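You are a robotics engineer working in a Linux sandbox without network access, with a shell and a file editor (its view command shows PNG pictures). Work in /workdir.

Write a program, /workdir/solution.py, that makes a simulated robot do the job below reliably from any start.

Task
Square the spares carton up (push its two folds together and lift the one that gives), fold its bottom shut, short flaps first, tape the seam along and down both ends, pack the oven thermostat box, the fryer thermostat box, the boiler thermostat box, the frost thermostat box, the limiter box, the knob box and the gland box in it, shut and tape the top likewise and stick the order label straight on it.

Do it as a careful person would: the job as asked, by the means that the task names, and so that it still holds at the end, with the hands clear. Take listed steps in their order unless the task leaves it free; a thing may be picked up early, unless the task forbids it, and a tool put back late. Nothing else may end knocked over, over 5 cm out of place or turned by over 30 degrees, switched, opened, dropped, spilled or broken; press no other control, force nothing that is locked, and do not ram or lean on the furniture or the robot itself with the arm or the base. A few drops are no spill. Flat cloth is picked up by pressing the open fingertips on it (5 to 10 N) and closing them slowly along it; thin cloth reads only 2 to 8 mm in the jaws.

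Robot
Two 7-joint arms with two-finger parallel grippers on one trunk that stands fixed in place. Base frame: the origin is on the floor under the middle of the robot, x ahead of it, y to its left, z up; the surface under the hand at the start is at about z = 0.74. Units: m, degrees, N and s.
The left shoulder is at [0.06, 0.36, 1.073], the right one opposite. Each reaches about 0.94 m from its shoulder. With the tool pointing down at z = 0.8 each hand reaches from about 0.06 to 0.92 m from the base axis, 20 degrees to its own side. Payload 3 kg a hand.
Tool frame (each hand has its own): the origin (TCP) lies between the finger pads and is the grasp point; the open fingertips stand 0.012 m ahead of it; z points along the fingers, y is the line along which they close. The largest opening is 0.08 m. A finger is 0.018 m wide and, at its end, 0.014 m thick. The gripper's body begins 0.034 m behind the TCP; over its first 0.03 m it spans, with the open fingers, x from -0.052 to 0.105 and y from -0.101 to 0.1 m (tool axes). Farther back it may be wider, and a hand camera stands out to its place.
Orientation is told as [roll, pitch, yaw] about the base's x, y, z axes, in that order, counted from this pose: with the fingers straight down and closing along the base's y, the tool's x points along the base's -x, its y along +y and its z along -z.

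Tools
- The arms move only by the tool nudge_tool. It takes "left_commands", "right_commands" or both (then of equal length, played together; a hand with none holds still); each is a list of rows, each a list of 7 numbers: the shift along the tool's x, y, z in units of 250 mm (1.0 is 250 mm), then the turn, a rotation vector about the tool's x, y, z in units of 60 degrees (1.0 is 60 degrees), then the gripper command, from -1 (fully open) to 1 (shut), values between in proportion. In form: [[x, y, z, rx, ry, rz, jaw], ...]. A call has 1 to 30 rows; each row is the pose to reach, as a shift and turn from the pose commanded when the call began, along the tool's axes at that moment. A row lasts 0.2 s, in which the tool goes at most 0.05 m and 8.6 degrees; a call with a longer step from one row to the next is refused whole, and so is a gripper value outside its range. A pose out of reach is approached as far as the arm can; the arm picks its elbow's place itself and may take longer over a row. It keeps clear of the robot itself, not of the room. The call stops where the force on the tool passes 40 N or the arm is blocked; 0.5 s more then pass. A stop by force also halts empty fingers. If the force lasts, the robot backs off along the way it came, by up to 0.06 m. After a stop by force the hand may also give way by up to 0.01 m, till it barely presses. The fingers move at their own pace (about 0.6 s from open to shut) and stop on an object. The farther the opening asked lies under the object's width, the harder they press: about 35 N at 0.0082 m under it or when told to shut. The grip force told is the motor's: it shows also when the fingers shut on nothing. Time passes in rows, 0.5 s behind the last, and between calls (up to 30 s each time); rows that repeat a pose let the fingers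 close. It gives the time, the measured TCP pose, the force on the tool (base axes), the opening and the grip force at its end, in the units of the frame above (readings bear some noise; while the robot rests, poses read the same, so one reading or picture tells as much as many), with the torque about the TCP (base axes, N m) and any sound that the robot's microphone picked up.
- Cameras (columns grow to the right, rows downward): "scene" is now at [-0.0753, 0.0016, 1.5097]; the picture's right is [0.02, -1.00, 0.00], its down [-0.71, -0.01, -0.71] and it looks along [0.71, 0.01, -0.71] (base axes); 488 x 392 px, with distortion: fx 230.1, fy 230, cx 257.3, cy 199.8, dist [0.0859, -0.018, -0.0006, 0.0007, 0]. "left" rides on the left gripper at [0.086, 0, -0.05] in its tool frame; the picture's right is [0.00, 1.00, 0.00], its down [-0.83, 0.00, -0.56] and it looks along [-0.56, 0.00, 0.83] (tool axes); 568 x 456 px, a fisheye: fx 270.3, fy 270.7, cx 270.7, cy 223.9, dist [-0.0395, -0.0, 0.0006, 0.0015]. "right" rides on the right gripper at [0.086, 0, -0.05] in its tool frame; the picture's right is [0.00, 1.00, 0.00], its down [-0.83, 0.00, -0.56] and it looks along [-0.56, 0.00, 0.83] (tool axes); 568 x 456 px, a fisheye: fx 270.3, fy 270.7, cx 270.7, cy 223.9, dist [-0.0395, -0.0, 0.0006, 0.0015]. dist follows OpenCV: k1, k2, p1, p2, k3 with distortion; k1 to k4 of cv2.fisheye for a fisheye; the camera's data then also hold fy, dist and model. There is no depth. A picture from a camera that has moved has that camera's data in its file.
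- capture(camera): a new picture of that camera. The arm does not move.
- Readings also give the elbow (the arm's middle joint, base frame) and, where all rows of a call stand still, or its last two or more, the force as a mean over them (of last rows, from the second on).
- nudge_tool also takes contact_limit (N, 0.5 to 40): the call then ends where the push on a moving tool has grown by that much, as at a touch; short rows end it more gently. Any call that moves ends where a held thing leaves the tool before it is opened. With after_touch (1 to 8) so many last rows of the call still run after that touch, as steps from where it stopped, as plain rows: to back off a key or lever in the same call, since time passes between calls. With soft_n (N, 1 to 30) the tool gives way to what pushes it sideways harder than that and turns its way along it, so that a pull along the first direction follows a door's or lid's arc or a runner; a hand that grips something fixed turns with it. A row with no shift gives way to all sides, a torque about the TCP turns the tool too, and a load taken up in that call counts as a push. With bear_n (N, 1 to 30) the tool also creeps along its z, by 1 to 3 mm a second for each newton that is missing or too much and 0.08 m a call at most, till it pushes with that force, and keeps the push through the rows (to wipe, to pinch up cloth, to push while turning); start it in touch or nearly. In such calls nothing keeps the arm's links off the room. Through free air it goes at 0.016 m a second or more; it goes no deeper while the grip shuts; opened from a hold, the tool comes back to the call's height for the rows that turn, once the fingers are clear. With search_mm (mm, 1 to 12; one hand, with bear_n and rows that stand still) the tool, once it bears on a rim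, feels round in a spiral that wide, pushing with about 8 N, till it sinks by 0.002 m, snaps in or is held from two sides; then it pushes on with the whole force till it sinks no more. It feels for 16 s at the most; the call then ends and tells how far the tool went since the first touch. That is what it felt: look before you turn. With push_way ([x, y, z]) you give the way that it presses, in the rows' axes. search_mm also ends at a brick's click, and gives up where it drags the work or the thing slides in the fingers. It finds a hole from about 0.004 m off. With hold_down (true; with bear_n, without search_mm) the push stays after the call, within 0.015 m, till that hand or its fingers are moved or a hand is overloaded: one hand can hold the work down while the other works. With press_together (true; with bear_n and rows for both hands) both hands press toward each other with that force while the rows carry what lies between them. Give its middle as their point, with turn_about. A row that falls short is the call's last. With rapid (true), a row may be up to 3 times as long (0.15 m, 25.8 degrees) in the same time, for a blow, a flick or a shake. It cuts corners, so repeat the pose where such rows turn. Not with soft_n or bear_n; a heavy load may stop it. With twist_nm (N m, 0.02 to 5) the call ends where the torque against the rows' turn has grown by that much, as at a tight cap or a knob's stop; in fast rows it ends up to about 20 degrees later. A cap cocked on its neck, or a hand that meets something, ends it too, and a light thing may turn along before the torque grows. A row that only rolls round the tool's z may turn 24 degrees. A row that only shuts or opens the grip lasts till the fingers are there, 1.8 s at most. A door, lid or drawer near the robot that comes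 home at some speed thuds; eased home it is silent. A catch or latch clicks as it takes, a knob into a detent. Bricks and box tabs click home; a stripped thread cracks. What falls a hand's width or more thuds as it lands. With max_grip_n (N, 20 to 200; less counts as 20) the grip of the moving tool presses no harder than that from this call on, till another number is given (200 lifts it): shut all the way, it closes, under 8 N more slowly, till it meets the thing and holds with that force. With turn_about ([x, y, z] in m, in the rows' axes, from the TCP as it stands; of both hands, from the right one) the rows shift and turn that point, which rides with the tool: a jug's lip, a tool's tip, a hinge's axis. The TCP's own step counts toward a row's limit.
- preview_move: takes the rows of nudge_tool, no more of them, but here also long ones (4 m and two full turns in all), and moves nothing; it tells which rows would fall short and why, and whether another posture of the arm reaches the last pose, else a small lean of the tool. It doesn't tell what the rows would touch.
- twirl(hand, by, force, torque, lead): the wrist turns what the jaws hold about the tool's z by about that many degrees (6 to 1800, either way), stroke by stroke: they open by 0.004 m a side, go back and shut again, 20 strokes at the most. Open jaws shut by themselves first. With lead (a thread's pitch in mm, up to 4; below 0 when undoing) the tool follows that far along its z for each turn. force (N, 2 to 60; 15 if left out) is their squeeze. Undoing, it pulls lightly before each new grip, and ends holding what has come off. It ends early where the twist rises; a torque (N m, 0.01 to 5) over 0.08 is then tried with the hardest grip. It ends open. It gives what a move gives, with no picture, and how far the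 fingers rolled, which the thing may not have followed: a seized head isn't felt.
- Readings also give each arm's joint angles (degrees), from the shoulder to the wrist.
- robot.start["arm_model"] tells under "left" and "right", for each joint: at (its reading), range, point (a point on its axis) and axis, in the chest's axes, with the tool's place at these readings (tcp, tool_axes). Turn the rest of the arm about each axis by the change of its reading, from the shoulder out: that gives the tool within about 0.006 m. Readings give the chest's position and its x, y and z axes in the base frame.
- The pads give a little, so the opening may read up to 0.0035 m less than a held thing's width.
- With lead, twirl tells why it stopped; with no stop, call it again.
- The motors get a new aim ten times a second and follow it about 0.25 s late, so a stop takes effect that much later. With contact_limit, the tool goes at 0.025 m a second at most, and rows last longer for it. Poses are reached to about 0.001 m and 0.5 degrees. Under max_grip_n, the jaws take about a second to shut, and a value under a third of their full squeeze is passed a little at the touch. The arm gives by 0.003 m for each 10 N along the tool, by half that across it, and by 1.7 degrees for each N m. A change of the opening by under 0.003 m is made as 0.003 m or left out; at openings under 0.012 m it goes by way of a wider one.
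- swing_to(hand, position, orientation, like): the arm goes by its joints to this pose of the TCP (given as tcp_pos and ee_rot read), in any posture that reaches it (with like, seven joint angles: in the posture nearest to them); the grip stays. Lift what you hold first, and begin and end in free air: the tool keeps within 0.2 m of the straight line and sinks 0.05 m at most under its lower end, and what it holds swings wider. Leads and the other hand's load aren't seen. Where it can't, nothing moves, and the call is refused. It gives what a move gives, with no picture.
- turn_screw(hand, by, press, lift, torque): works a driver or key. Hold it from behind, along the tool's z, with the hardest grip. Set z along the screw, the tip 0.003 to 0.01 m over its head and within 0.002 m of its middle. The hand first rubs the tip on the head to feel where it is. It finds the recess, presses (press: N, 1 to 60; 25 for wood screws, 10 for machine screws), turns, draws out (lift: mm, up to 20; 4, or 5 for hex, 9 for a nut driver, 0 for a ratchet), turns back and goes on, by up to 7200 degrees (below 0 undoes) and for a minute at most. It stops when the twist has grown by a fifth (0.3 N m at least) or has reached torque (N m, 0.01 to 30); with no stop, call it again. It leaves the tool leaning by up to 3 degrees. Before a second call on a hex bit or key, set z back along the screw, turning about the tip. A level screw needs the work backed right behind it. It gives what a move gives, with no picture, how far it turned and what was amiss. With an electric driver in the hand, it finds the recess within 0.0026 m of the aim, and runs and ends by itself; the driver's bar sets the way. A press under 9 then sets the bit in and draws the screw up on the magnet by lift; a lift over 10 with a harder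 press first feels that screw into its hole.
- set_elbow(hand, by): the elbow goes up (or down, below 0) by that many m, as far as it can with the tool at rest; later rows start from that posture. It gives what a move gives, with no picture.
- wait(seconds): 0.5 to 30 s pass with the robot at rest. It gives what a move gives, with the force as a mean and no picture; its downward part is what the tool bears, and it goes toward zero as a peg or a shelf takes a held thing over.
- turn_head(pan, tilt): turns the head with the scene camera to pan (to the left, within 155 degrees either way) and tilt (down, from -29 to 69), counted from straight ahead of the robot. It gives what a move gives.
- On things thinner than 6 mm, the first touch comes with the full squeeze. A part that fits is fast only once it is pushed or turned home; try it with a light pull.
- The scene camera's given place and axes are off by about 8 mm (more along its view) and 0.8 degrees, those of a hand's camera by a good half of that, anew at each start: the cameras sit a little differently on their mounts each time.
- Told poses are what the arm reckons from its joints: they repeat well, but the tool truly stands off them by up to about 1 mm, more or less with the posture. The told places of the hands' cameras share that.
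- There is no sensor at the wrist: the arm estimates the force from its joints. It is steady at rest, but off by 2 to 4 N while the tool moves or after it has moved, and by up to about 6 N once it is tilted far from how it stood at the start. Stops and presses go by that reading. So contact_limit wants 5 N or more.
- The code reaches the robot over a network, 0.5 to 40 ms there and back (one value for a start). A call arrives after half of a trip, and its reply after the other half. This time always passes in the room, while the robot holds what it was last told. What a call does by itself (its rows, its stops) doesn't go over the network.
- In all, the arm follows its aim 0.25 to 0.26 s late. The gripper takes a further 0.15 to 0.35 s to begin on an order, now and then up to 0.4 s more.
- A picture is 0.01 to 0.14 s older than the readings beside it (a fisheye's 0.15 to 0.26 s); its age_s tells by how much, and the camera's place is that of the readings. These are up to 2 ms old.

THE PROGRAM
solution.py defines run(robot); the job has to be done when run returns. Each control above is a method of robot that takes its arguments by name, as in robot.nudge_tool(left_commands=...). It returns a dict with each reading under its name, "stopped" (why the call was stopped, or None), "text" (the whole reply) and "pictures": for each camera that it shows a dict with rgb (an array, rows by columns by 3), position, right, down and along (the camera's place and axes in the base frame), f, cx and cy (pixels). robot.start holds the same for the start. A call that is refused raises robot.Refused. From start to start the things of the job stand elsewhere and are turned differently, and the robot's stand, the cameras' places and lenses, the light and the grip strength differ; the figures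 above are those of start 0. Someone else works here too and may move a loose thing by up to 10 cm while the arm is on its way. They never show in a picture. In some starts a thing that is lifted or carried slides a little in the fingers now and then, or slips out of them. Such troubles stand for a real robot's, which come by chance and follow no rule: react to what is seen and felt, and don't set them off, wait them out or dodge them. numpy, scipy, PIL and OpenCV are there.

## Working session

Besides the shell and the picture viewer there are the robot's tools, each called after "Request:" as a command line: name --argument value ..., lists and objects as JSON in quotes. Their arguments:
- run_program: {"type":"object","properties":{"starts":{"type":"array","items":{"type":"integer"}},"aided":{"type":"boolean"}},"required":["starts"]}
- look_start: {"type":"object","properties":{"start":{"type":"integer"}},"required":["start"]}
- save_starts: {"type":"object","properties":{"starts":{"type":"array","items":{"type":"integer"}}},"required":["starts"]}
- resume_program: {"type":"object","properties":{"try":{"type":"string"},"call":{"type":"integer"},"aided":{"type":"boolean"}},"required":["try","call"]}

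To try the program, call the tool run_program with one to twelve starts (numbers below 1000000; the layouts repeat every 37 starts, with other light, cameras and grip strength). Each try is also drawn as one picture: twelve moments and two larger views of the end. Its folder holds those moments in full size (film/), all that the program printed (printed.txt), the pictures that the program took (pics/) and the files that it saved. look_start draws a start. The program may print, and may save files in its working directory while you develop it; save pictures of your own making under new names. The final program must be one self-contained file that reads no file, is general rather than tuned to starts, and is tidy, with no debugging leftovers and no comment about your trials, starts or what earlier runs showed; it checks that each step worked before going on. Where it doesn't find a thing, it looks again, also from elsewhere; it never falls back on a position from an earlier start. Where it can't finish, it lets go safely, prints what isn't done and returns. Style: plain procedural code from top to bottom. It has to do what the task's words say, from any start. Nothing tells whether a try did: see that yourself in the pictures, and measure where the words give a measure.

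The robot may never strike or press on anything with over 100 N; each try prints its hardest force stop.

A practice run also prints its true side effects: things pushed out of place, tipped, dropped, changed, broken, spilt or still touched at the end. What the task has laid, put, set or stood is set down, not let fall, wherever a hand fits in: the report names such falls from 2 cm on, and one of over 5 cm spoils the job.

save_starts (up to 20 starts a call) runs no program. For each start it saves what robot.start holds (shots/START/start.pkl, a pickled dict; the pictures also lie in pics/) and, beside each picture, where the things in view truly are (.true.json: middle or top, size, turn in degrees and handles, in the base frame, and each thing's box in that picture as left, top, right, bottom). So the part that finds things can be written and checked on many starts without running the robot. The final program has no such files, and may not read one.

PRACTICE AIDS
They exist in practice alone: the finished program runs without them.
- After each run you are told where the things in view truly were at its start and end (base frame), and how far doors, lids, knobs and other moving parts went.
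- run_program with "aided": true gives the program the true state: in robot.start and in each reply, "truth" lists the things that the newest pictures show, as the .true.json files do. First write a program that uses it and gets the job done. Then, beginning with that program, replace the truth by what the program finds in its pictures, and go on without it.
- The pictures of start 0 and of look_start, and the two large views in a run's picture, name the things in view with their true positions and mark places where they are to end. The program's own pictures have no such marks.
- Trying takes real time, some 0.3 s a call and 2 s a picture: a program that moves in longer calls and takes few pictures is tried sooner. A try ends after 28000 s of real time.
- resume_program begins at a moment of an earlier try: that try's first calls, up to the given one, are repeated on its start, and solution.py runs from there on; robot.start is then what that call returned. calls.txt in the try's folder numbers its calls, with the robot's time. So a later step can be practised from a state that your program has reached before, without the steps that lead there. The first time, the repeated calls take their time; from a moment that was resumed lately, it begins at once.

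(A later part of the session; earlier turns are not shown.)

```bash
cd /workdir/dev; cat head.py core.py vision.py
```

```text
"""Make up the spares carton, pack the seven boxes in it, tape it shut and label it.

The steps are listed in STEPS at the end. Things are found by fitting their outlines to the pictures. Each step checks
its own work, and is begun again from a fresh look when something has slipped or been moved. Units: m and degrees.
"""
from collections import namedtuple
from contextlib import suppress
from itertools import islice, product
from types import SimpleNamespace

import cv2
import numpy as np
from scipy.ndimage import correlate1d
from scipy.optimize import least_squares
from scipy.spatial.transform import Rotation as Rot

X, Y, Z = np.eye(3)
DOWN = np.diag([-1.0, 1.0, -1.0])  # tool axes with the fingers down, closing along y
SIDE = {'left': 1, 'right': -1}
TABLE, ABOVE = 0.74, 1.0  # heights of the table and for carrying

LONG, WIDE, CARD, FLAP = 0.120, 0.085, 0.004, 0.085  # the carton: half its inside length and width, thickness, length of a flap
BOTTOM_UP, TOP_UP = 0.929, 0.845  # height of its shut upper face, either way up
HUB = np.array([0.0775, 0.0263, 0])  # the middle of the tape gun's roll, from the place of its grip
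LABEL_Z = 0.815  # height of the label on its feeder
BOXES = {'oven thermostat': ('red', 0.052, 0.074, 0.040), 'fryer thermostat': ('yellow', 0.052, 0.074, 0.040),
         'boiler thermostat': ('blue', 0.052, 0.074, 0.040), 'frost thermostat': ('green', 0.052, 0.074, 0.040),
         'limiter': ('orange', 0.046, 0.060, 0.036), 'knob': ('white', 0.048, 0.050, 0.042), 'gland': ('purple', 0.046, 0.060, 0.030)}
Block = namedtuple('Block', 'centre yaw size')  # stands on the table; size[0] lies along yaw


class Trouble(Exception):
    """A step did not work."""


class S:
    """What the robot last told and was last told, and where the things of the job were last seen."""
    robot = reply = None
    aim, jaw, mounts, gains, heard = {}, {}, {}, {}, ''
    corner = flat = spot = centre = yaw = top = gun = home = label = None
    boxes, piles, armed = {}, [], False


# ---------------------------------------------------------------- geometry

def A(*v):
    return np.array(v, float)


def unit(v):
    return np.asarray(v, float) / np.linalg.norm(v)


def sin(deg):
    return np.sin(np.radians(deg))


def cos(deg):
    return np.cos(np.radians(deg))


def way(bearing):
    return A(cos(bearing), sin(bearing), 0)


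def azimuth(v):
    return np.degrees(np.arctan2(v[1], v[0]))


def near(angle, ref, period=360):
    """The equivalent of angle that lies nearest to ref."""
    return ref + (angle - ref + period / 2) % period - period / 2


def rot(axis, deg):
    return Rot.from_rotvec(unit(axis) * np.radians(deg)).as_matrix()


def at(p, z):
    return A(p[0], p[1], z)


def upright(yaw):
    """Tool axes with the fingers straight down; the camera looks toward this azimuth."""
    return rot(Z, yaw) @ DOWN


def leaning(toward, lean):
    """Tool axes with the fingers lean degrees from straight down toward a direction, camera on top."""
    z, x = toward * sin(lean) - Z * cos(lean), toward * cos(lean) + Z * sin(lean)
    return np.column_stack([x, np.cross(z, x), z])


def touching(point, R, across=0.009, along=0.0):
    """The pose that puts an edge or corner of the fingertips on point."""
    return point - R @ A(across, along, 0.012), R


def split(hand, R):
    """Tilt (a rotation vector) and twist (degrees, within the wrist's range) of a hand."""
    axis = np.cross(-Z, R[:, 2])
    size = np.linalg.norm(axis)
    tilt = axis / size * np.arctan2(size, -R[2, 2]) if size > 1e-9 else np.zeros(3)
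    twist = azimuth((Rot.from_rotvec(-tilt).as_matrix() @ R @ DOWN)[:, 0])
    return tilt, near(twist, -SIDE[hand] * (55 if R[2, 2] < -0.52 else 20))


# ---------------------------------------------------------------- arms

def pose(hand):
    turn = Rot.from_euler('xyz', S.reply[hand + '_ee_rot'], degrees=True).as_matrix()
    return A(*S.reply[hand + '_tcp_pos']), turn @ DOWN


def lag(hand):
    """How far the tool is held back from where it was sent."""
    return S.aim[hand][0] - pose(hand)[0]


def opening(hand):
    return S.reply[hand + '_opening']


def begin(robot):
    S.robot, S.reply = robot, robot.start
    for hand in SIDE:
        S.aim[hand], S.jaw[hand] = pose(hand), opening(hand)
    S.mounts, S.gains, S.boxes, S.piles, S.top, S.home, S.armed = {}, {}, {}, [0] * 4, None, None, False


def play(paths, jaws=None, **options):
    """Run a list of poses (and an opening, or a list of them) per hand."""
    count = len(next(iter(paths.values())))
    widths = {hand: np.broadcast_to((jaws or {}).get(hand, S.jaw[hand]), count) for hand in paths}
    wide = any(Rot.from_matrix(S.aim[hand][1].T @ R).magnitude() > 2.6 for hand in paths for _, R in paths[hand])
    size = 20 if wide else 30
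    for first in range(0, count, size):
        part, rows = slice(first, first + size), {}
        for hand, path in paths.items():
            p0, R0 = S.aim[hand]
            rows[hand + '_commands'] = [
                [*(R0.T @ (p - p0) / 0.25).tolist(), *(Rot.from_matrix(R0.T @ R).as_rotvec(degrees=True) / 60).tolist(),
                 float(np.clip(1 - width / 0.04, -1, 1))] for (p, R), width in zip(path[part], widths[hand][part])]
            S.jaw[hand] = widths[hand][part][-1]
        S.reply = S.robot.nudge_tool(**rows, **options)
        lines = S.reply['text'].split('\n')
        S.heard += ''.join(line for line in lines if line.startswith('heard'))
        halt = S.reply['stopped'] or ('a pose is out of reach' if 'hand out of reach' in S.reply['text'] else None)
        for hand, path in paths.items():
            S.aim[hand] = pose(hand) if halt else path[part][-1]
        if halt and 'left the tool' in halt:
            S.reply = S.robot.wait(seconds=1.5)  # the emptied jaws take a moment to shut
        need(not halt, halt)


def go(step=0.04, turn=8, jaws=None, hold=0, options=None, **targets):
    """Move one or both hands through a pose or a list of poses, by step m and turn degrees a row."""
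    targets = {hand: t if isinstance(t, list) else [t] for hand, t in targets.items()}
    paths = {hand: [S.aim[hand]] for hand in targets}
    for leg in zip(*targets.values()):
        legs, rows = {}, 1
        for hand, (p1, R1) in zip(targets, leg):
            p0, R0 = paths[hand][-1]
            (t0, w0), (t1, w1) = split(hand, R0), split(hand, R1)
            legs[hand] = np.r_[p0, t0, w0], np.r_[p1, t1, w1]
            rows = max(rows, np.linalg.norm(p1 - p0) / step, (np.degrees(np.linalg.norm(t1 - t0)) + abs(w1 - w0)) / turn)
        for hand, (a, b) in legs.items():
            for v in np.linspace(a, b, int(np.ceil(rows - 1e-6)) + 1)[1:]:
                paths[hand].append((v[:3], Rot.from_rotvec(v[3:6]).as_matrix() @ upright(v[6])))
    play({hand: path[1:] + path[-1:] * hold for hand, path in paths.items()}, jaws, **(options or {}))


def both(poses, jaw=None, **how):
    """Move both hands through poses(hand)."""
    go(left=poses('left'), right=poses('right'), jaws=None if jaw is None else dict.fromkeys(SIDE, jaw), **how)


def shifted(hand, by):
    return S.aim[hand][0] + by, S.aim[hand][1]


def shift(hand, by, **how):
    go(**{hand: shifted(hand, by)}, **how)


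def grip(hand, width, rows=3, **options):
    play({hand: [S.aim[hand]] * rows}, {hand: width}, **options)


def need(fact, otherwise):
    if not fact:
        raise Trouble(otherwise)


def pose_at(hand, joints):
    """The tool's pose at these joint angles."""
    model = S.robot.start['arm_model'][hand]
    turns = Rot.from_rotvec(np.radians(joints - A(*model['at']))[:, None] * np.array(model['axis'])).as_matrix()
    R, p = np.eye(3), np.zeros(3)
    for turn, point in zip(turns, np.array(model['point'])):
        R, p = R @ turn, p + R @ (point - turn @ point)
    return R @ model['tcp'] + p + S.robot.start['chest position'], R @ np.array(model['tool_axes']).T


def posture(hand, p, R, swivel=0):
    """Joint angles for a pose with the elbow up and clear of the joints' ends, or None."""
    low, high = np.array(S.robot.start['arm_model'][hand]['range']).T
    side, (tilt, twist) = SIDE[hand], split(hand, R)
    bearing = -side * azimuth(p - A(0.06, side * 0.36, 0))
    guess = A(bearing, 25, 0, 110, -side * np.degrees(tilt[0]), 55, bearing + side * twist)

    def error(q):
        p1, R1 = pose_at(hand, q)
        cramped = np.maximum(0, 20 - np.minimum(q - low, high - q))
        return np.r_[1000 * (p - p1), 300 * Rot.from_matrix(R @ R1.T).as_rotvec(), 0.01 * (q[2] - swivel), 0.03 * cramped]

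    found = least_squares(error, np.clip(guess, low + 4, high - 4), bounds=(low + 3, high - 3), max_nfev=40)
    return found.x if np.linalg.norm(found.fun[:6]) < 1 else None


def settle(hand, swivel=0):
    """Bring the arm back to its usual posture and onto its aim if it has wandered, or swing the elbow out by swivel degrees."""
    (p, R), now = S.aim[hand], A(*S.reply[hand + '_joint angles'])
    joints = posture(hand, p, R, swivel)
    wandered = joints is not None and np.abs(joints - now).max() > (10 if swivel else 35)
    if wandered or (S.jaw[hand] > 0 and np.linalg.norm(lag(hand)) > 0.0015):
        print('   settle', hand, wandered and (np.round(now), np.round(joints)), mm(lag(hand)))  #DEV
        try:
            S.reply = S.robot.swing_to(hand=hand, position=p.tolist(), like=(joints if wandered else now).tolist(),
                                       orientation=Rot.from_matrix(R @ DOWN).as_euler('xyz', degrees=True).tolist())
        except S.robot.Refused:
            S.reply = S.robot.set_elbow(hand=hand, by=0.3)
            print('   refused', qq(), mm(lag(hand)))  #DEV
        S.aim[hand] = pose(hand) if S.reply['stopped'] else (p, R)


def elbows_up(*hands):
    """Leaning a hand swings its elbow out until forearm and hand line up; this brings it back with the tool at rest."""
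    for hand in hands or SIDE:
        if abs(S.reply[hand + '_joint angles'][2]) > 25:
            S.reply = S.robot.set_elbow(hand=hand, by=0.3)
            print('   elbow', hand, S.reply['stopped'], qq(), mm(lag(hand)))  #DEV


def drawn_in(hand, p, height):
    """The place at this height above p, or as near to it as the arm reaches."""
    shoulder = A(0.06, 0.36 * SIDE[hand], 0)
    arm = at(p, 0) - shoulder
    return at(shoulder + arm * min(1, 0.74 / np.linalg.norm(arm)), height)


def rising(hand, height):
    p, R = S.aim[hand]
    return [(at(p, max(p[2], 0.88)), R), (drawn_in(hand, p, height), R)]


def over(hand, p, R, width=None, swivel=0, height=ABOVE):
    """Rise, cross over to above p and turn the hand on the way."""
    go(**{hand: rising(hand, height) + [(drawn_in(hand, p, height), R)]}, jaws={hand: width} if width else None)
    settle(hand, swivel)


def park():
    both(lambda hand: rising(hand, 1.1) + [(A(0.42, 0.48 * SIDE[hand], 1.1), DOWN)], jaw=0.08)
    for hand in SIDE:
        settle(hand)


def inward(hand, line=Y):
    """The direction along line that leads from this hand's side to the middle."""
    return -SIDE[hand] * line * np.sign(line[1])


def stand_back(aside=0.0):
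    """Both hands rise and go to the sides of the working spot, looking at it."""
    def path(hand):
        p, R = S.aim[hand]
        rest, high = at(S.spot + aside, 1.0) - 0.33 * inward(hand), max(p[2], 1.0)
        return [(at(p, high), R), (at(rest, high), leaning(inward(hand), 78)), (rest, leaning(inward(hand), 78))]

    both(path, jaw=0.08, hold=1)
    for hand in SIDE:
        settle(hand)


# ---------------------------------------------------------------- seeing

PAINTS = {'red': (-15, 13, 0.42), 'orange': (15, 37, 0.7), 'yellow': (39, 66, 0.66),  # hue from, to; least saturation in the shade
          'green': (111, 155, 0.48), 'blue': (200, 240, 0.38), 'purple': (250, 312, 0.24)}
Prism = namedtuple('Prism', 'colour corners edges')  # corners: one end face, then the other; edges: those to use, or None for all
Fit = namedtuple('Fit', 'values share')  # share: how much of the outline was seen where it should be


def blur(image, sigma):
    return cv2.GaussianBlur(image, (0, 0), sigma)


def view_of(camera, picture):
    rgb = blur(np.float32(picture['rgb'] * S.gains.get(camera, 1) / 255), 0.6)
    return SimpleNamespace(camera=camera, lens=picture, rgb=rgb, hsv=cv2.cvtColor(rgb, cv2.COLOR_RGB2HSV), masks={})


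def look(*cameras):
    replies = [S.robot.capture(camera=camera) for camera in cameras]
    for camera, reply in zip(cameras, replies): record(camera, reply)  #DEV
    return [view_of(camera, reply['pictures'][camera]) for camera, reply in zip(cameras, replies)]


def look_down(hand, p, yaw=0, height=1.14):
    """The view of an upright hand from above p."""
    over(hand, p, upright(yaw), 0.08, height=height)
    grip(hand, 0.08, 1)
    return look(hand)


def placed(view, mounts=None):
    """The camera's place and axes, corrected for how it sits on its mount."""
    mount = (mounts or S.mounts).get(view.camera, np.zeros(6))
    axes = np.column_stack([view.lens[key] for key in ('right', 'down', 'along')])
    return view.lens['position'] + axes @ mount[:3], axes @ cv2.Rodrigues(mount[3:])[0]


def project(view, points, mounts=None):
    (eye, axes), lens = placed(view, mounts), view.lens
    q, k = (points - eye) @ axes, lens['dist']
    if lens['model'] == 'fisheye':
        off = np.hypot(q[..., 0], q[..., 1]) + 1e-9
        t = np.arctan2(off, q[..., 2])
        xy = q[..., :2] * (t * np.polyval([*k[3::-1], 1], t * t) / off)[..., None]
    else:
        a, b = np.moveaxis(np.clip(q[..., :2] / np.maximum(q[..., 2:], 1e-3), -1.4, 1.4), -1, 0)
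        r = a * a + b * b
        s = np.polyval([k[4], k[1], k[0], 1], r)
        xy = np.stack([a * s + 2 * k[2] * a * b + k[3] * (r + 2 * a * a), b * s + 2 * k[3] * a * b + k[2] * (r + 2 * b * b)], -1)
    return xy * A(lens['f'], lens['fy']) + A(lens['cx'], lens['cy'])


def in_sight(view, uv):
    """Which pixels lie in the picture and, for a hand's camera, within its round and clear of the palm."""
    rows, columns = view.rgb.shape[:2]
    inside = (uv > 3).all(-1) & (uv < (columns - 4, rows - 4)).all(-1)
    if view.camera == 'scene':
        return inside
    return inside & (np.linalg.norm(uv - (view.lens['cx'], view.lens['cy']), axis=-1) < 0.99 * view.lens['f']) & (uv[..., 1] < 0.82 * rows)


def sample(image, uv):
    return cv2.remap(image, uv.astype(np.float32), None, cv2.INTER_LINEAR)


def grid(area, z, step):
    """Points at height z all over an area (x from, to, y from, to)."""
    x, y = np.meshgrid(np.arange(*area[:2], step), np.arange(*area[2:], step))
    return np.stack([x, y, np.full_like(x, z)], -1)


def matching(view, low, high, pale):
    """How well each pixel keeps to a range of hues and a least saturation, from 0 to 1."""
    hue, saturation, value = np.moveaxis(view.hsv, -1, 0)
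    pale = np.minimum(pale, 0.26 * np.percentile(value, 99) / (value + 0.001))  # colours look paler in the glare of a lamp
    margins = [((high - low) / 2 - np.abs(near(hue - (low + high) / 2, 0))) / 6, (saturation - pale) / 0.1, (value - 0.06) / 0.03]
    return np.clip(0.5 + np.min(margins, axis=0), 0, 1).astype(np.float32)


def card_mask(view):
    """What is brown, and as brown as the carton in the middle of the table looks in this light."""
    match, uv = matching(view, 10, 48, 0.33), project(view, grid((0.5, 0.8, -0.2, 0.2), TABLE + 0.02, 0.01))
    card = sample(view.hsv, uv)[in_sight(view, uv) & (sample(match, uv) > 0.5)]
    if len(card) > 10:
        offset = view.hsv - np.median(card, axis=0) * np.float32((1, 0.72, 1))
        match = np.minimum(match, np.clip(0.5 + np.minimum((9 - offset[..., 0]) / 6, offset[..., 1] / 0.1), 0, 1))
    return match


def paint_mask(view, paint):
    """What has this paint; a label counts with the paint round it."""
    match = matching(view, *PAINTS[paint])
    blobs = cv2.morphologyEx(np.uint8(match > 0.5), cv2.MORPH_CLOSE, np.ones((3, 3)))
    for hull in map(cv2.convexHull, cv2.findContours(blobs, cv2.RETR_LIST, cv2.CHAIN_APPROX_SIMPLE)[0]):
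        if cv2.arcLength(hull, True) < 0.4 * view.lens['f'] / (view.lens['position'][2] - TABLE - 0.04):
            cv2.fillPoly(match, [hull], 1)
    return match


def mask(view, colour):
    """How well each pixel matches a colour; white counts in doublings of brightness."""
    if colour not in view.masks:
        view.masks[colour] = (paint_mask(view, colour) if colour in PAINTS else card_mask(view) if colour == 'card'
                              else np.log2(view.rgb.min(2) + 0.04))
    return view.masks[colour]


def block(centre, yaw, size, z=TABLE):
    """The corners of a block that stands at height z."""
    foot = at(centre, z) + (A((1, -1, 0), (1, 1, 0), (-1, 1, 0), (-1, -1, 0)) * size / 2) @ rot(Z, yaw).T
    return np.vstack([foot, foot + size[2] * Z])


def outline(view, corners):
    """The edges of a prism that bound it in the picture, as pairs of corner numbers."""
    count, eye, middle = len(corners) // 2, placed(view)[0], corners.mean(0)
    ring, axis = np.arange(count), corners[count] - corners[0]
    normals = np.cross(corners[(ring + 1) % count] - corners[ring], axis)
    normals *= np.sign(((corners[ring] - middle) * normals).sum(1))[:, None]
    front = ((eye - corners[ring]) * normals).sum(1) > 0
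    ends = (eye - corners[0]) @ axis < 0, (eye - corners[count]) @ axis > 0
    return ([(i + end * count, (i + 1) % count + end * count) for end in (0, 1) for i in ring if front[i] != ends[end]]
            + [(i, i + count) for i in ring if front[i] != front[i - 1]])


def edge_marks(view, prism, radius):
    """Points of a prism's outline (as weights of its corners), the outward normals, and where along them the picture has that edge."""
    uv, weights = project(view, prism.corners), []
    for i, j in outline(view, prism.corners):
        if prism.edges is None or (i, j) in prism.edges:
            count = int(np.clip(np.linalg.norm(uv[i] - uv[j]) / 4, 1, 30))
            for t in 0.05 + 0.9 * (np.arange(count) + 0.5) / count:
                weights.append([(1 - s) * np.eye(len(uv))[i] + s * np.eye(len(uv))[j] for s in (t, t + 0.01)])
    weights = np.reshape(weights, (-1, 2, len(uv)))
    weights = weights[in_sight(view, project(view, weights[:, 0] @ prism.corners))]
    if not len(weights):
        return weights[:, 0], np.zeros((0, 2)), np.zeros(0), 0
    here, ahead = np.moveaxis(project(view, weights @ prism.corners), 1, 0)
    normals = (ahead - here)[:, ::-1] * (1, -1)
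    inside = project(view, 0.99 * weights[:, 0] @ prism.corners + 0.01 * prism.corners.mean(0)) - here
    normals *= (-np.sign((normals * inside).sum(1)) / (np.linalg.norm(normals, axis=1) + 1e-9))[:, None]
    offsets = np.arange(-radius - 3, radius + 3.1, 0.5)
    line = here[:, None] + offsets[:, None] * normals[:, None]
    drop = correlate1d(sample(mask(view, prism.colour), line), [1, 1, 1, 1, 1, 0, 0, 0, -1, -1, -1, -1, -1], axis=1) / 5
    best = np.argmax(np.where(np.abs(offsets) <= radius, drop - 0.15 * np.abs(offsets) / radius, -1), axis=1)
    steep = np.square(np.gradient(sample(view.rgb, line), axis=1)).sum(2) ** 2 * (np.abs(offsets - offsets[best][:, None]) <= 2) + 1e-20
    spots = (here * normals).sum(1) + steep @ offsets / steep.sum(1)
    found = drop[np.arange(len(best)), best] > 0.35
    return weights[found, 0], normals[found], spots[found], len(found)


def fit(views, model, start, spread, reach=0.02, fine=0.002, mounts=lambda values: {}):
    """Adjust a model's values, from start and by about spread, to edges found within reach of its outline and at last within fine."""
    values = np.array(start, float)
    scales = [view.lens['f'] / np.linalg.norm(model(values)[0].corners.mean(0) - view.lens['position']) for view in views]

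    def misses(values):
        prisms = model(values)
        return np.concatenate([((project(view, weights @ prisms[k].corners, mounts(values)) * normals).sum(1) - spots) / radius
                               for view, k, radius, weights, normals, spots, _ in marks])

    for within in (reach, reach / 2, reach / 4, fine):
        S.mounts.update(mounts(values))
        radii = [max(3, round(within * scale)) for scale in scales]
        marks = [(view, k, radius, *edge_marks(view, prism, radius))
                 for view, radius in zip(views, radii) for k, prism in enumerate(model(values))]
        for strict in (1.5, 3, 4):
            miss = misses(values)
            slopes = np.column_stack([misses(values + 1e-3 * step) - miss for step in np.diag(spread)]) / 1e-3
            trust = 9 / (1 + (strict * miss) ** 2)
            pull = slopes.T @ (trust * miss) + (values - start) / spread
            values = values - spread * np.linalg.solve(slopes.T * trust @ slopes + np.eye(len(values)), pull)
    S.mounts.update(mounts(values))
    return Fit(values, (np.abs(misses(values)) < 0.5).sum() / max(12, sum(mark[-1] for mark in marks)))


def best_fit(views, model, starts, spread, reach=0.02, enough=1, fine=0.002):
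    """The best of the fits from several starts, or the first that is good enough."""
    best = Fit(None, -1)
    for start in starts:
        best = max(best, fit(views, model, start, spread, reach, fine), key=lambda found: found.share)
        if best.share > enough:
            break
    return best


def patches(views, colour, z, size, area, count=3, other=()):
    """The middles of the patches of about this size that stand out most in a colour, at height z in an area.
    What has one of the other colours is left out."""
    points, match, found = grid(area, z, 0.004), 0, []
    for view in views:
        uv = project(view, points)
        seen = in_sight(view, uv).astype(np.float32)
        for paint in other:
            seen *= sample(mask(view, paint), uv) < 0.5
        shown = seen * sample(mask(view, colour), uv)
        inner, outer = (blur(shown, sigma) / (blur(seen, sigma) + 1e-6) for sigma in (size / 0.016, size / 0.006))
        match = match + (inner - outer) * blur(seen, size / 0.016)
    while len(found) < count and match.max() > 0.06:
        found.append(at(points.reshape(-1, 3)[match.argmax()], 0))
        match[np.linalg.norm(points - at(found[-1], z), axis=-1) < size] = 0
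    return found
```

```bash
cd /workdir/dev; cat see.py job.py
```

```text
# ---------------------------------------------------------------- finding the things

def flat_carton(v):
    """The outer edges of the flat carton's upper flaps; the short ones slope down to the left fold."""
    prisms = []
    for side, rim in ((1, [(1, 2), (5, 6)]), (-1, [(3, 0), (7, 4)])):
        long, short = (block(at(v, 0) + rot(Z, v[2]) @ A(along, side * (0.051 + depth / 2), 0), v[2], A(length, depth, CARD), TABLE + 0.01)
                       for along, length, depth in ((0.085, 0.233, 0.085), (-0.12, 0.163, 0.0825)))
        prisms += [Prism('card', long, rim + [(0, 1), (4, 5)]),
                   Prism('card', short - 0.006 * np.outer([0, 0, 1, 1] * 2, Z), [(2, 3), (6, 7)])]
    return prisms


def flat_carton_in(views):
    """The middle and turn of the flat carton, or None."""
    starts = [(*p[:2], yaw) for p in patches(views, 'card', TABLE + 0.01, 0.3, (0.4, 0.92, -0.45, 0.5), 2) for yaw in range(-170, 0, 20)]
    found = best_fit(views, flat_carton, starts, A(0.05, 0.05, 20), 0.05, 0.9)
    return A(*found.values[:2], near(found.values[2], -90, 180)) if found.share > 0.45 else None


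def balance_colours(views, flat):
    """Take out as much of each camera's colour cast as makes the flat carton look like card; gives the views anew."""
    points = at(flat, TABLE + 0.012) + grid((-0.08, 0.08, -0.14, 0.14), 0, 0.01)
    for camera in {view.camera for view in views}:
        shots = [(view, project(view, points)) for view in views if view.camera == camera]
        card = np.median(np.vstack([sample(view.lens['rgb'], uv)[in_sight(view, uv)] for view, uv in shots]), axis=0) + 1
        S.gains[camera] = np.clip(card, card[1] * A(1.26, 1, 0.6), card[1] * A(1.37, 1, 0.66)) / card
    return [view_of(view.camera, view.lens) for view in views]


def adjust_cameras(views, flat):
    """Work out from several views of the flat carton how the cameras sit on their mounts, and where it truly lies."""
    cameras = sorted({view.camera for view in views})
    loose = np.outer([2 if camera == 'scene' else 1 for camera in cameras], (0.003, 0.003, 0.005, 0.005, 0.005, 0.005)).ravel()
    found = fit(views, flat_carton, np.r_[flat, 0 * loose], np.r_[0.02, 0.02, 3, loose], 0.035,
                mounts=lambda v: dict(zip(cameras, v[3:].reshape(-1, 6))))
    print('   cameras', round(found.share, 2), *[mm(m) for m in S.mounts.values()])  #DEV
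    if found.share < 0.8:
        S.mounts.clear()
        raise Trouble('the views of the flat carton do not agree')
    return found.values[:3]


def standing_carton(v):
    """The upright edges of the walls and the edges that rest on the table, for a place, a turn and a skew."""
    def ring(long, wide, z):
        return at(v, z) + A((1, -1), (1, 1), (-1, 1), (-1, -1)) @ A((LONG + long) * way(v[2]), (WIDE + wide) * way(v[2] + 90 + v[3]))

    return [Prism('card', np.vstack([ring(0.0023, 0.0023, z) for z in (S.top - 0.1, S.top - 0.008)]), [(i, i + 4) for i in range(4)]),
            Prism('card', np.vstack([ring(0.0012, 0.003, z) for z in (TABLE + 0.002, S.top)]), [(i, (i + 1) % 4) for i in range(4)])]


def see_carton(views, skew=3):
    """Note where the standing carton is in these views; gives its place, turn and skew as they appear, or None."""
    offsets = sorted(product(np.arange(-0.12, 0.13, 0.04), repeat=2), key=lambda offset: np.hypot(*offset))
    turns = [(0, 0), (0, skew), (0, -skew)] + [(turn, 0) for turn in (90, 25, -25, 65, -65)]
    starts = [(*(S.centre[:2] + offset), S.yaw + turn, slant) for offset in offsets for turn, slant in turns]
    found = best_fit(views, standing_carton, starts, A(0.03, 0.03, 15, skew), 0.03, 0.81, 0.008)
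    if found.share > 0.65:
        S.centre, S.yaw = at(found.values, 0), found.values[2] + found.values[3] * (skew < 5 and abs(sin(found.values[2])) > 0.7)
        chk_carton(found)  #DEV
        return found.values


def find_carton(skew=3):
    """Stand back and look at the carton from both sides."""
    for aside in (0, 0.08, -0.08):
        stand_back(aside * X)
        views = look('left', 'right')
        seen = see_carton(views, skew)
        if seen is not None:
            return views, seen
    raise Trouble('the carton is not standing where it should')


def long_flap_angle(views, seen, far):
    """How far the long flap that is away from the robot, or toward it, is folded in."""
    along, inn = way(seen[2]), way(near(seen[2] + 90 + seen[3], 180 * far, 180))

    def flap(v):
        out, face = inn * sin(v[0]) + Z * cos(v[0]), Z * sin(v[0]) - inn * cos(v[0])
        end = at(seen, S.top - CARD) - WIDE * inn + A(0 * out, FLAP * out, FLAP * out + CARD * face, CARD * face)
        corners = np.vstack([end + side * (LONG - 0.003) * along for side in (-1, 1)])
        return [Prism('card', corners, [(0, 1), (2, 3), (4, 5), (6, 7), (1, 5), (2, 6)])]

    return best_fit(views, flap, [[angle] for angle in range(-15, 65, 6)], A(10), 0.008).values[0]


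def short_flaps_down(views):
    """Whether each side view has an edge where its short flap ends when it lies level."""
    steps = []
    for view in views:
        inn = inward(view.camera, way(S.yaw))
        strip = np.linspace(-0.015, 0.015, 9)[:, None, None] * np.cross(Z, inn) + np.arange(-0.03, 0.02, 0.002)[:, None] * inn
        colours = np.log(sample(view.rgb, project(view, at(S.centre, S.top - 0.002) + (FLAP - LONG) * inn + strip)) + 0.04)
        steps.append(np.median(np.abs(colours[:, 6:] - colours[:, :-6]).max(axis=(1, 2))))
    print('   shorts', np.round(steps, 2))  #DEV
    return min(steps) > 0.4


def is_taped(views, start, end):
    """Whether a line on the carton, from its upper middle along and up, is of a deeper colour than the card on both sides."""
    line = np.linspace(start, end, 23) @ A(way(near(S.yaw, 0, 180)), Z)
    points = at(S.centre, S.top) + line + A(-0.055, -0.01, 0.01, 0.055)[:, None, None] * way(S.yaw + 90)
    depths = [sample(view.hsv[..., 1], project(view, points)) for view in views]
    covered = np.any([depth[1:3].min(0) > np.median(depth[::3]) + 0.08 for depth in depths], axis=0)
    print('   seam', start, covered.mean(), *[f'{d[1:3].min():.2f}/{np.median(d[::3]):.2f}' for d in depths])  #DEV
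    return covered.mean() > 0.85


def seam_is_taped():
    return is_taped(find_carton()[0], (-0.11, 0), (0.11, 0))


def end_is_taped(end):
    """Whether the tape runs down the far (1) or the near (-1) end wall."""
    views = look_down('left', S.centre + A(0.15 * end, 0.1, 0), -90 - 75 * end, S.top + 0.08)
    return is_taped(views, (end * (LONG + CARD), -0.012), (end * (LONG + CARD), -0.04))


def box_model(name, size, depth=1.0):
    """A box's outline down to a share of its height, for its sides may be too dark to show its colour."""
    return lambda v: [Prism(BOXES[name][0], block(v, v[2], A(1, 1, depth) * size, TABLE + (1 - depth) * size[2]), None)]


def in_the_open(view, place):
    """Whether what is seen at this place stands out on the dark table, and is no part of the carton or of the tape gun."""
    gun = Block(S.gun[0] + rot(Z, S.gun[1]) @ A(0.042, 0.017, 0), S.gun[1], (0.307, 0.125, 0.058))
    carton, p = packing_carton() if S.top else flat_block(), at(place, TABLE + 0.03)
    rings = p + A(0.018, 0.06)[:, None, None] * np.array([way(angle) for angle in range(0, 360, 30)])
    inner, outer = np.median(sample(view.hsv[..., 2], project(view, rings)), axis=1)
    return inner > outer and clearance(np.linspace(p, view.lens['position'], 40), [gun, carton]) > 0.002


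def box_in(views, name, area):
    """The box that fits the views best within an area, lying on whichever face, and how well it does."""
    colour, a, b, c = BOXES[name]
    best, last = (0, None), S.boxes.get(name)
    places = patches(views, colour, TABLE + 0.035, 0.06, area, 8, () if colour in PAINTS else PAINTS)
    places = [place for place in places if in_the_open(views[0], place)][:3]
    plain = ([(*last.centre[:2], last.yaw)] if last else []) + [(*place[:2], yaw) for place in places for yaw in range(0, 180, 30)]
    shaken = [(*(place + 0.015 * way(aside))[:2], yaw) for place in places[:2] for aside in range(0, 360, 90) for yaw in range(15, 180, 30)]
    for starts, (size, doubt), depth in product((plain, shaken), (((a, b, c), 0), ((c, b, a), 0.15), ((c, a, b), 0.15)), (1, 0.01)):
        if best[0] < (0.93 if starts is plain else 0.8) - doubt:
            found = best_fit(views, box_model(name, size, depth), starts, A(0.02, 0.02, 40), 0.014, 0.93)
            if found.share - doubt > best[0] and in_the_open(views[0], found.values):
                best = found.share - doubt, Block(at(found.values, 0), found.values[2], size)
    return best


def find_boxes(names, least=0.5):
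    """Look down on the left part of the table, from one place after another, until these boxes have been seen well."""
    best = dict.fromkeys(names, (least, None))
    for tried, (x, y, yaw) in enumerate(((0.6, 0.32, 0), (0.72, 0.3, -60), (0.55, 0.16, 0), (0.62, 0.5, -100))):
        unsure = [name for name in names if best[name][0] < (0.82 if tried < 2 else 0.62) or not best[name][1]]
        views = look_down('left', A(x, y, 0), yaw) if unsure else []
        for name in unsure:
            best[name] = max(best[name], box_in(views, name, (0.44, 0.97, -0.2, 0.64)), key=lambda found: found[0])
            chk_box(name, *best[name], 0.005)  #DEV
    for name, (_, box) in best.items():
        need(box, f'the {name} box is not to be seen')
        S.boxes[name] = box


def lying_gun(v):
    """The red hub and handle of the tape gun, for the place of its grip and its turn."""
    hub, handle = (at(v, 0) + rot(Z, v[2]) @ offset for offset in (at(HUB, 0.794), -0.045 * X))
    ring = hub + 0.037 * np.array([way(angle) for angle in range(0, 360, 15)])
    return [Prism('red', np.vstack([ring - 0.003 * Z, ring]), None),
            Prism('red', block(handle, v[2], A(0.13, 0.021, 0.022), 0.76), [(1, 2), (2, 3), (3, 0), (5, 6), (6, 7), (7, 4)])]


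def gun_in(views):
    """The place of the gun's grip and its turn, or None."""
    hubs = patches(views, 'red', 0.794, 0.08, (0.44, 0.97, -0.62, 0))
    starts = [(*(hub - 0.082 * way(yaw + 19))[:2], yaw) for hub in hubs for yaw in (0, 12, -12, 24, -24, 36, -36, 48, -48)]
    found = best_fit(views, lying_gun, starts, A(0.02, 0.02, 15), 0.015, 0.95)
    if found.share > 0.8:
        chk_gun(found)  #DEV
        return at(found.values, 0), found.values[2]


def slide_in_jaws(views):
    """How far the held gun has slid along its handle."""
    p, R = pose('right')

    def handle(v):
        return [Prism('red', p + block(A(0.053 + v[0], v[1]), 0, A(0.113, 0.021, 0.025), -0.013) @ BRACE @ R.T, None)]

    found = best_fit(views, handle, [(slide, 0) for slide in (0, -0.03, -0.06)], A(0.02, 0.005), enough=0.7)
    print('   slide', mm(found.values), round(found.share, 2)); gun_truth('gun start')  #DEV
    need(found.share > 0.42, 'the tape gun does not sit well in the jaws')
    return found.values[0]


def label_in(views, z=LABEL_Z, area=(0.45, 0.9, -0.7, -0.22), raised=0.0):
    """The middle of the label and the way its long side runs, or None. Its near end may be raised."""
    def sheet(v):
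        return [Prism('white', block(v, v[2], A(0.114 - raised / 8, 0.076, 0.0002), z) + raised * np.outer([0, 0, 1, 1] * 2, Z), None)]

    tries = product(patches(views, 'white', z, 0.09, area), (0, 25, -25, 50, -50, 75, -75), (0, -0.02, 0.02))
    found = best_fit(views, sheet, [(*(p + d * way(heading))[:2], heading) for p, heading, d in tries], A(0.02, 0.02, 30), 0.02, 0.95)
    if found.share > (0.65 if raised else 0.75) and in_sight(views[0], project(views[0], sheet(found.values)[0].corners)).all():
        chk_label(found)  #DEV
        return at(found.values, 0), near(found.values[2], 0, 180)


def around(p, reach):
    return np.repeat(p[:2], 2) + reach * A(-1, 1, -1, 1)


def find_on_right(what, thing_in, views):
    """Find a thing in these views, or else by looking down on the right part of the table from other places."""
    found = thing_in(views)
    for x, y, yaw in ((0.6, -0.36, 0), (0.68, -0.25, -30), (0.55, -0.5, 20)):
        found = found or thing_in(look_down('right', A(x, y, 0), yaw))
    need(found, f'the {what} is not to be seen')
    return found


def table_corner(views):
    """The table's front left corner, from the pale rim that runs round its top."""
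    def rim(across, offsets, along, stretch):
        points = TABLE * Z + offsets[:, None, None] * across + stretch[:, None] * along
        votes = 0
        for view in views:
            uv = project(view, points)
            bright, seen = sample(mask(view, 'white'), uv), in_sight(view, uv)
            ridge = bright - np.maximum(np.roll(bright, 4, 0), np.roll(bright, -4, 0))
            votes = votes + (np.clip(ridge, 0, 0.5) * seen).sum(1)
        return offsets[4 + votes[4:-4].argmax()]

    return A(rim(X, np.arange(0.34, 0.6, 0.005), Y, np.arange(-0.4, 0.45, 0.01)),
             rim(Y, np.arange(0.42, 0.8, 0.005), X, np.arange(0.52, 0.9, 0.01)), 0)


# ---------------------------------------------------------------- the carton

def clasp(axis, most):
    """Close both hands in along the axis until they press firmly on what is between them."""
    for _ in range(int(most / 0.002)):
        if sum(lag(hand) @ inward(hand, axis) for hand in SIDE) > 0.008:
            return True
        both(lambda hand: shifted(hand, 0.002 * inward(hand, axis)), hold=1)
    return False


def carry(legs, step=0.012, turn=4):
    """Move both hands as one body; a leg is the place of their middle and their turn from now."""
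    middle = (S.aim['left'][0] + S.aim['right'][0]) / 2
    both(lambda hand: [(p + T @ (S.aim[hand][0] - middle), T @ S.aim[hand][1]) for p, T in legs], step=step, turn=turn)


def half_span(opened):
    """Half the distance between the two folds of a tube that is opened by this angle."""
    return np.sqrt(LONG ** 2 + WIDE ** 2 + 2 * LONG * WIDE * cos(opened))


def square_up():
    """Push the folds together, lift the right one, open the tube to its stop and stand it bottom up."""
    yaw, spot, u = S.flat[2], S.spot, way(S.flat[2])
    middle = at(S.flat, 0) - 0.018 * np.cross(Z, u)
    corner = at(middle, TABLE + CARD + 0.0005) + (LONG - WIDE) * u

    def edge(hand, point, lean):
        return touching(point, leaning(SIDE[hand] * u, lean) @ rot(Z, 180), -0.009)

    def lying(opened, rocked, push, leans, up=0.0):
        folds = {'left': corner + 2 * LONG * (Z * sin(rocked) - u * cos(rocked)),
                 'right': corner + 2 * WIDE * (u * cos(opened - rocked) + Z * sin(opened - rocked)) - 0.002 * Z}
        squeeze = push * unit(folds['right'] - folds['left'])
        return {hand: edge(hand, folds[hand] + SIDE[hand] * squeeze + up * Z, lean) for hand, lean in zip(SIDE, leans)}

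    def hanging(opened, leans):
        height = TABLE + 0.02 + 2 * LONG * WIDE * sin(opened) / half_span(opened)
        return {hand: edge(hand, at(middle, height) - SIDE[hand] * half_span(opened) * u, lean) for hand, lean in zip(SIDE, leans)}

    def at_folds(push, up):
        return lying(2, 0, push, (9, 6.5), up).get

    def through(*stages, step=0.008):
        both(lambda hand: [stage[hand] for stage in stages], step=step, turn=4, hold=1)
        st('open')  #DEV
        return sum(lag(hand) @ inward(hand, u) for hand in SIDE)

    both(at_folds(-0.015, 0.12), jaw=0.03)
    for hand in SIDE:
        settle(hand)
    both(at_folds(-0.015, 0.07), step=0.02, hold=1)
    seen = fit(look('left', 'right'), flat_carton, S.flat, A(0.01, 0.01, 3), 0.01)
    print('   folds', round(seen.share, 2), mm(seen.values[:2] - S.flat[:2]), round(seen.values[2] - yaw, 1))  #DEV
    need(seen.share > 0.27 and np.linalg.norm(seen.values[:2] - S.flat[:2]) < 0.012, 'the carton is not where it was')
    both(at_folds(-0.008, 0.015), step=0.02)
    both(at_folds(-0.008, 0), step=0.004, hold=1)
    strain = through(lying(2, 0, 0.004, (9, 6.5)), step=0.003)
    print('   touch', round(strain, 4))  #DEV
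    need(strain > 0.0015, 'the fingertips missed the folds')
    through(lying(6.5, 0, 0.004, (9, 6.5)), lying(6.5, 0, 0.008, (9, 6.5)), lying(8, 0, 0.011, (9, 7)), step=0.002)
    strain = through(lying(13, 0, 0.009, (9, 9)), lying(20, 0, 0.007, (9, 11)), lying(32, 2, 0.004, (11, 11)), step=0.005)
    print('   strain', round(strain, 4))  #DEV
    if strain > 0.015:
        through(lying(20, 0, -0.001, (9, 11)), lying(2, 0, 0.001, (9, 6.5)))
        raise Trouble('the fold did not give')
    need(strain > 0.002, 'a fingertip slid off its fold')
    through(lying(40, 10, 0.003, (15, 11)), lying(50, 17, 0.002, (22, 15)), hanging(62, (30, 22)))
    elbows_up()
    through(hanging(76, (38, 30)), hanging(90, (45, 38)))
    elbows_up()
    through(hanging(105, (52, 46)), hanging(120, (58, 53)), hanging(135, (64, 60)))
    elbows_up()
    need(clasp(u, 0.02), 'the carton did not open between the hands')
    st('clasp')  #DEV
    held, aloft = (S.aim['left'][0] + S.aim['right'][0]) / 2, at(spot, 0.98) - 0.02 * X
    carry([(at(held, 0.95), np.eye(3)), (aloft, rot(Z, -90 - yaw))])
    carry([(aloft, rot(Y, roll)) for roll in (30, 60, 90)])
    st('rolled')  #DEV
    rolled = dict(S.aim)
    tips = {hand: p + R @ A(-0.009, 0, 0.012) for hand, (p, R) in rolled.items()}
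    squeeze = half_span(135) - (tips['left'] - tips['right'])[1] / 2

    def standing(hand, opened, seam, z, push):
        fold = LONG * way(seam) - WIDE * way(seam + opened - 180)
        R = rot(Z, (seam - 45) * (0.8 if hand == 'left' else -0.2)) @ rolled[hand][1]
        return touching(at(spot, z) + SIDE[hand] * (fold - push * unit(fold)), R, -0.009)

    both(lambda hand: [standing(hand, 135, seam, z, squeeze) for seam, z in ((45, 0.96), (56, 0.94), (68, 0.92))], step=0.01, turn=4)
    both(lambda hand: standing(hand, 135, 68, 0.897, squeeze), step=0.005)
    st('down')  #DEV
    both(lambda hand: [standing(hand, opened, seam, 0.897, 0) for opened, seam in ((125, 75), (112, 84), (100, 90), (75, 90))], step=0.008)
    st('eased', 't')  #DEV
    both(lambda hand: standing(hand, 65, 90, 0.897, -0.03), step=0.012)


def on_flap(hinge, inn, angle, radius):
    """A point on the outer face of a flap that is folded in by angle."""
    return hinge + radius * (inn * sin(angle) + Z * cos(angle)) + CARD * (Z * sin(angle) - inn * cos(angle))


def crease_shorts():
    """Fold both short flaps in with spread fingertips, which also squares the loose tube."""
    def fingers(hand, angle, back=0.0):
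        inn = inward(hand, way(S.yaw))
        hinge = at(S.centre, S.top - 0.0065) - (LONG + back) * inn
        return touching(on_flap(hinge, inn, angle, 0.03), leaning(inn, 72), -0.009)

    both(lambda hand: fingers(hand, 0, 0.06), jaw=0.06)
    both(lambda hand: [fingers(hand, angle) for angle in (0, 20, 40, 60, 80, 105)], step=0.006, hold=1)
    st('creased', 'b')  #DEV
    both(lambda hand: [fingers(hand, 70), fingers(hand, 35), fingers(hand, 35, 0.06)], step=0.012)


def crease_long(far, start):
    """One finger of each hand holds a short flap down while the other draws a long flap over it and presses it flat."""
    across = np.cross(inward('right', way(S.yaw)), Z) * (-1 if far else 1)

    def fingers(hand, deep, angle, roll, width, up=0.0, back=0.0):
        inn = inward(hand, way(S.yaw))
        R = rot(np.cross(Z, across), roll) @ leaning(inn, 72)
        hinge = at(S.centre, S.top - 0.0065 + up) - (LONG + back) * inn + (deep - WIDE) * across
        return touching(on_flap(hinge, inn, angle, 0.028), R, -0.009, -np.sign(R[2, 1]) * (width / 2 + 0.014))

    def curl(hands, keys, counts):
        rows = np.vstack([np.linspace(a, b, count + 1)[1:] for a, b, count in zip(keys, keys[1:], counts)])
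        widths = np.r_[rows[1:, 3], rows[-1, 3]]  # the jaws follow later than the arm
        play({hand: [fingers(hand, *row) for row in rows] for hand in hands}, dict.fromkeys(hands, widths))
        st('curled', 'bt'[S.top < 0.9])  #DEV

    before, held = (0.058, start, 17, 0.08, 0, 0.06), (0.069, 108, 17, 0.08, -0.005, 0)
    pinched, slid_out, flat = (0.069, 96, 64, 0.016, -0.005, 0), (0.122, 108, 25, 0.052, 0, 0), (0.122, 100, 2, 0.052, 0, 0)
    sliding = (0.073, 84, 60, 0.022, 0, 0), (0.093, 84, 44, 0.031, 0, 0), (0.122, 84, 25, 0.052, 0, 0)
    both(lambda hand: fingers(hand, *before), jaw=0.08)
    curl(SIDE, [before, (0.058, start, 17, 0.08, 0, 0), (0.069, 88, 17, 0.08, 0, 0), held, held], (7, 3 + (88 - start) // 10, 4, 1))
    curl(SIDE, [held, (0.069, 101, 56, 0.072, -0.005, 0), pinched], (9, 21))
    for hand in SIDE:
        curl([hand], [pinched, *sliding, slid_out], (3, 3, 5, 3))
    curl(SIDE, [slid_out, flat, flat], (6, 1))
    curl(SIDE, [flat, (0.105, 90, 2, 0.052, 0.075, 0), (0.105, 90, 2, 0.052, 0.075, 0.07)], (7, 4))


def quarter_turn():
    """Two fingertips push the walls near opposite corners until the carton has turned left by a quarter."""
    askew = near(S.yaw, 0, 90)
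    deep, broad = (WIDE, LONG) if abs(sin(S.yaw)) > 0.7 else (LONG, WIDE)

    def finger(hand, share, gap=0.0, back=0.0):
        arm = rot(Z, askew + share * (90 - askew)) @ A(deep + CARD + gap, broad - 0.014 + back, 0)
        point = at(S.centre + share * (S.spot - S.centre) + SIDE[hand] * arm, S.top - 0.012)
        return touching(point, leaning(inward(hand, way(90 + askew * (1 - share))), 68), 0.009, 0.014)

    both(lambda hand: finger(hand, 0, 0.012, 0.07), jaw=0, hold=2, options={'max_grip_n': 200})
    both(lambda hand: finger(hand, 0, 0.012))
    both(lambda hand: [finger(hand, share) for share in np.linspace(0, 1, 19)], step=0.012, hold=1)
    both(lambda hand: finger(hand, 1, 0.06), step=0.02)
    S.centre, S.yaw = S.spot, S.yaw - askew + 90
    st('turned', 'bt'[S.top < 0.9])  #DEV


def hold_shut():
    """The left hand closes down on both long flaps, near the robot's end."""
    centre, top, along = S.centre, S.top, way(near(S.yaw, 0, 180))
    R = upright(azimuth(along))

    def tent(angle):
        return at(centre - 0.095 * along, top + 0.0095 + 0.072 * cos(angle) + CARD * sin(angle)), R

    angles = np.arange(45, 97, 3)
    gaps = np.minimum(0.08, 2 * (WIDE - 0.072 * sin(np.minimum(angles + 3, 90)) + CARD * cos(np.minimum(angles + 3, 90))))
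    here, turned = S.aim['left']
    go(left=[(at(here, max(here[2], top + 0.14)), turned), (tent(0)[0] + 0.04 * Z, R)], jaws={'left': 0.08})
    settle('left')
    go(left=tent(42), step=0.012)
    play({'left': [tent(angle) for angle in angles]}, {'left': gaps})
    st('tent', 'bt'[S.top < 0.9])  #DEV
    need(lag('left')[2] > -0.008, 'the flaps did not go down')


def palm(hand, middle, across, turned, half):
    """The pose of open fingertips against a side wall; turned by 180 degrees the camera is on top."""
    inn, dip = inward(hand, across), -12 * cos(turned)
    return middle - (half + 0.012 * cos(dip) + 0.009 * abs(sin(dip))) * inn, rot(across, turned - 180) @ leaning(inn, 90 - dip)


def take_between(z, turned):
    """Press the side walls between both hands at this height; gives the direction across them and half their distance."""
    line, wall = way(near(S.yaw, 90, 90)), (LONG if abs(sin(S.yaw)) > 0.7 else WIDE) + CARD
    both(lambda hand: [palm(hand, at(S.centre, 1.0), line, angle, wall + 0.14) for angle in (180, (180 + turned) / 2, turned)], jaw=0.07)
    descent = (0.1, 0.012 + turned / 4000), (0, 0.012)
    both(lambda hand: [palm(hand, at(S.centre, z + up), line, turned, wall + gap) for up, gap in descent], step=0.02)
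    both(lambda hand: palm(hand, at(S.centre, z), line, turned, wall - 0.002), step=0.004, hold=1)
    need(clasp(line, 0.012), 'the carton was not between the hands')
    return line, (S.aim['left'][0] - S.aim['right'][0]) @ line / 2 - 0.012 * cos(12) - 0.009 * sin(12) - 0.002


def release_at_spot(z, half):
    both(lambda hand: palm(hand, at(S.spot, z), Y, 180, half + 0.016), step=0.004)
    both(lambda hand: palm(hand, at(S.spot, z + 0.06), Y, 180, half + 0.06), step=0.02)
    S.centre, S.yaw = S.spot, 90 * round(S.yaw / 90)


def slide_back():
    """Slide the carton between both hands to the working spot and set it straight."""
    z = S.top - 0.034
    _, half = take_between(z, 180)
    both(lambda hand: palm(hand, at(S.spot, z), Y, 180, half + 0.002), step=0.008, turn=3, hold=1)
    release_at_spot(z, half)


def flip():
    """Lift the carton by its long walls and turn it over."""
    line, half = take_between(0.86, 0)
    st('clasp')  #DEV
    lift = (S.centre, 0.86, line), (S.centre, 0.96, line), (S.spot, 0.96, Y)
    both(lambda hand: [palm(hand, at(p, z), across, 0, half) for p, z, across in lift], step=0.012)
    both(lambda hand: [palm(hand, at(S.spot, 0.96), Y, turned, half) for turned in range(5, 181, 5)], step=0.012, hold=1)
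    st('over')  #DEV
    both(lambda hand: palm(hand, at(S.spot, 0.826), Y, 180, half), step=0.012)
    both(lambda hand: palm(hand, at(S.spot, 0.811), Y, 180, half), step=0.004, hold=1)
    S.top = TOP_UP
    release_at_spot(0.811, half)
    st('flipped', 't')  #DEV


def splay():
    """Bend both long top flaps outward, so that they lead the hand in."""
    def fingers(hand, out, z):
        inn = inward(hand, way(S.yaw + 90))
        return at(S.centre - out * inn, z), upright(azimuth(inn))

    both(lambda hand: [fingers(hand, 0.2, 1.0), fingers(hand, 0.064, 0.98), fingers(hand, 0.064, 0.917)], jaw=0.06)
    both(lambda hand: fingers(hand, WIDE + 0.023, 0.917), step=0.006, hold=1)
    st('splayed', 't')  #DEV
    both(lambda hand: [fingers(hand, 0.075, 0.917), fingers(hand, 0.075, 0.98), fingers(hand, 0.2, 1.0)], step=0.02)
    st('splayed', 't')  #DEV


def bring_to(seam):
    """Have the carton stand on the working spot with its seam along this azimuth; gives the last look at it."""
    for _ in range(5):
        views, seen = find_carton()
        askew = abs(near(S.yaw - seam, 0, 180))
        if abs(near(S.yaw, 0, 90)) > (20 if askew > 45 else 6) or np.linalg.norm(S.centre - S.spot) > (0.05 if askew > 45 else 0.025):
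            slide_back()
        elif askew > 45:
            quarter_turn()
        else:
            return views, seen
    raise Trouble('the carton does not stay on the working spot')
```

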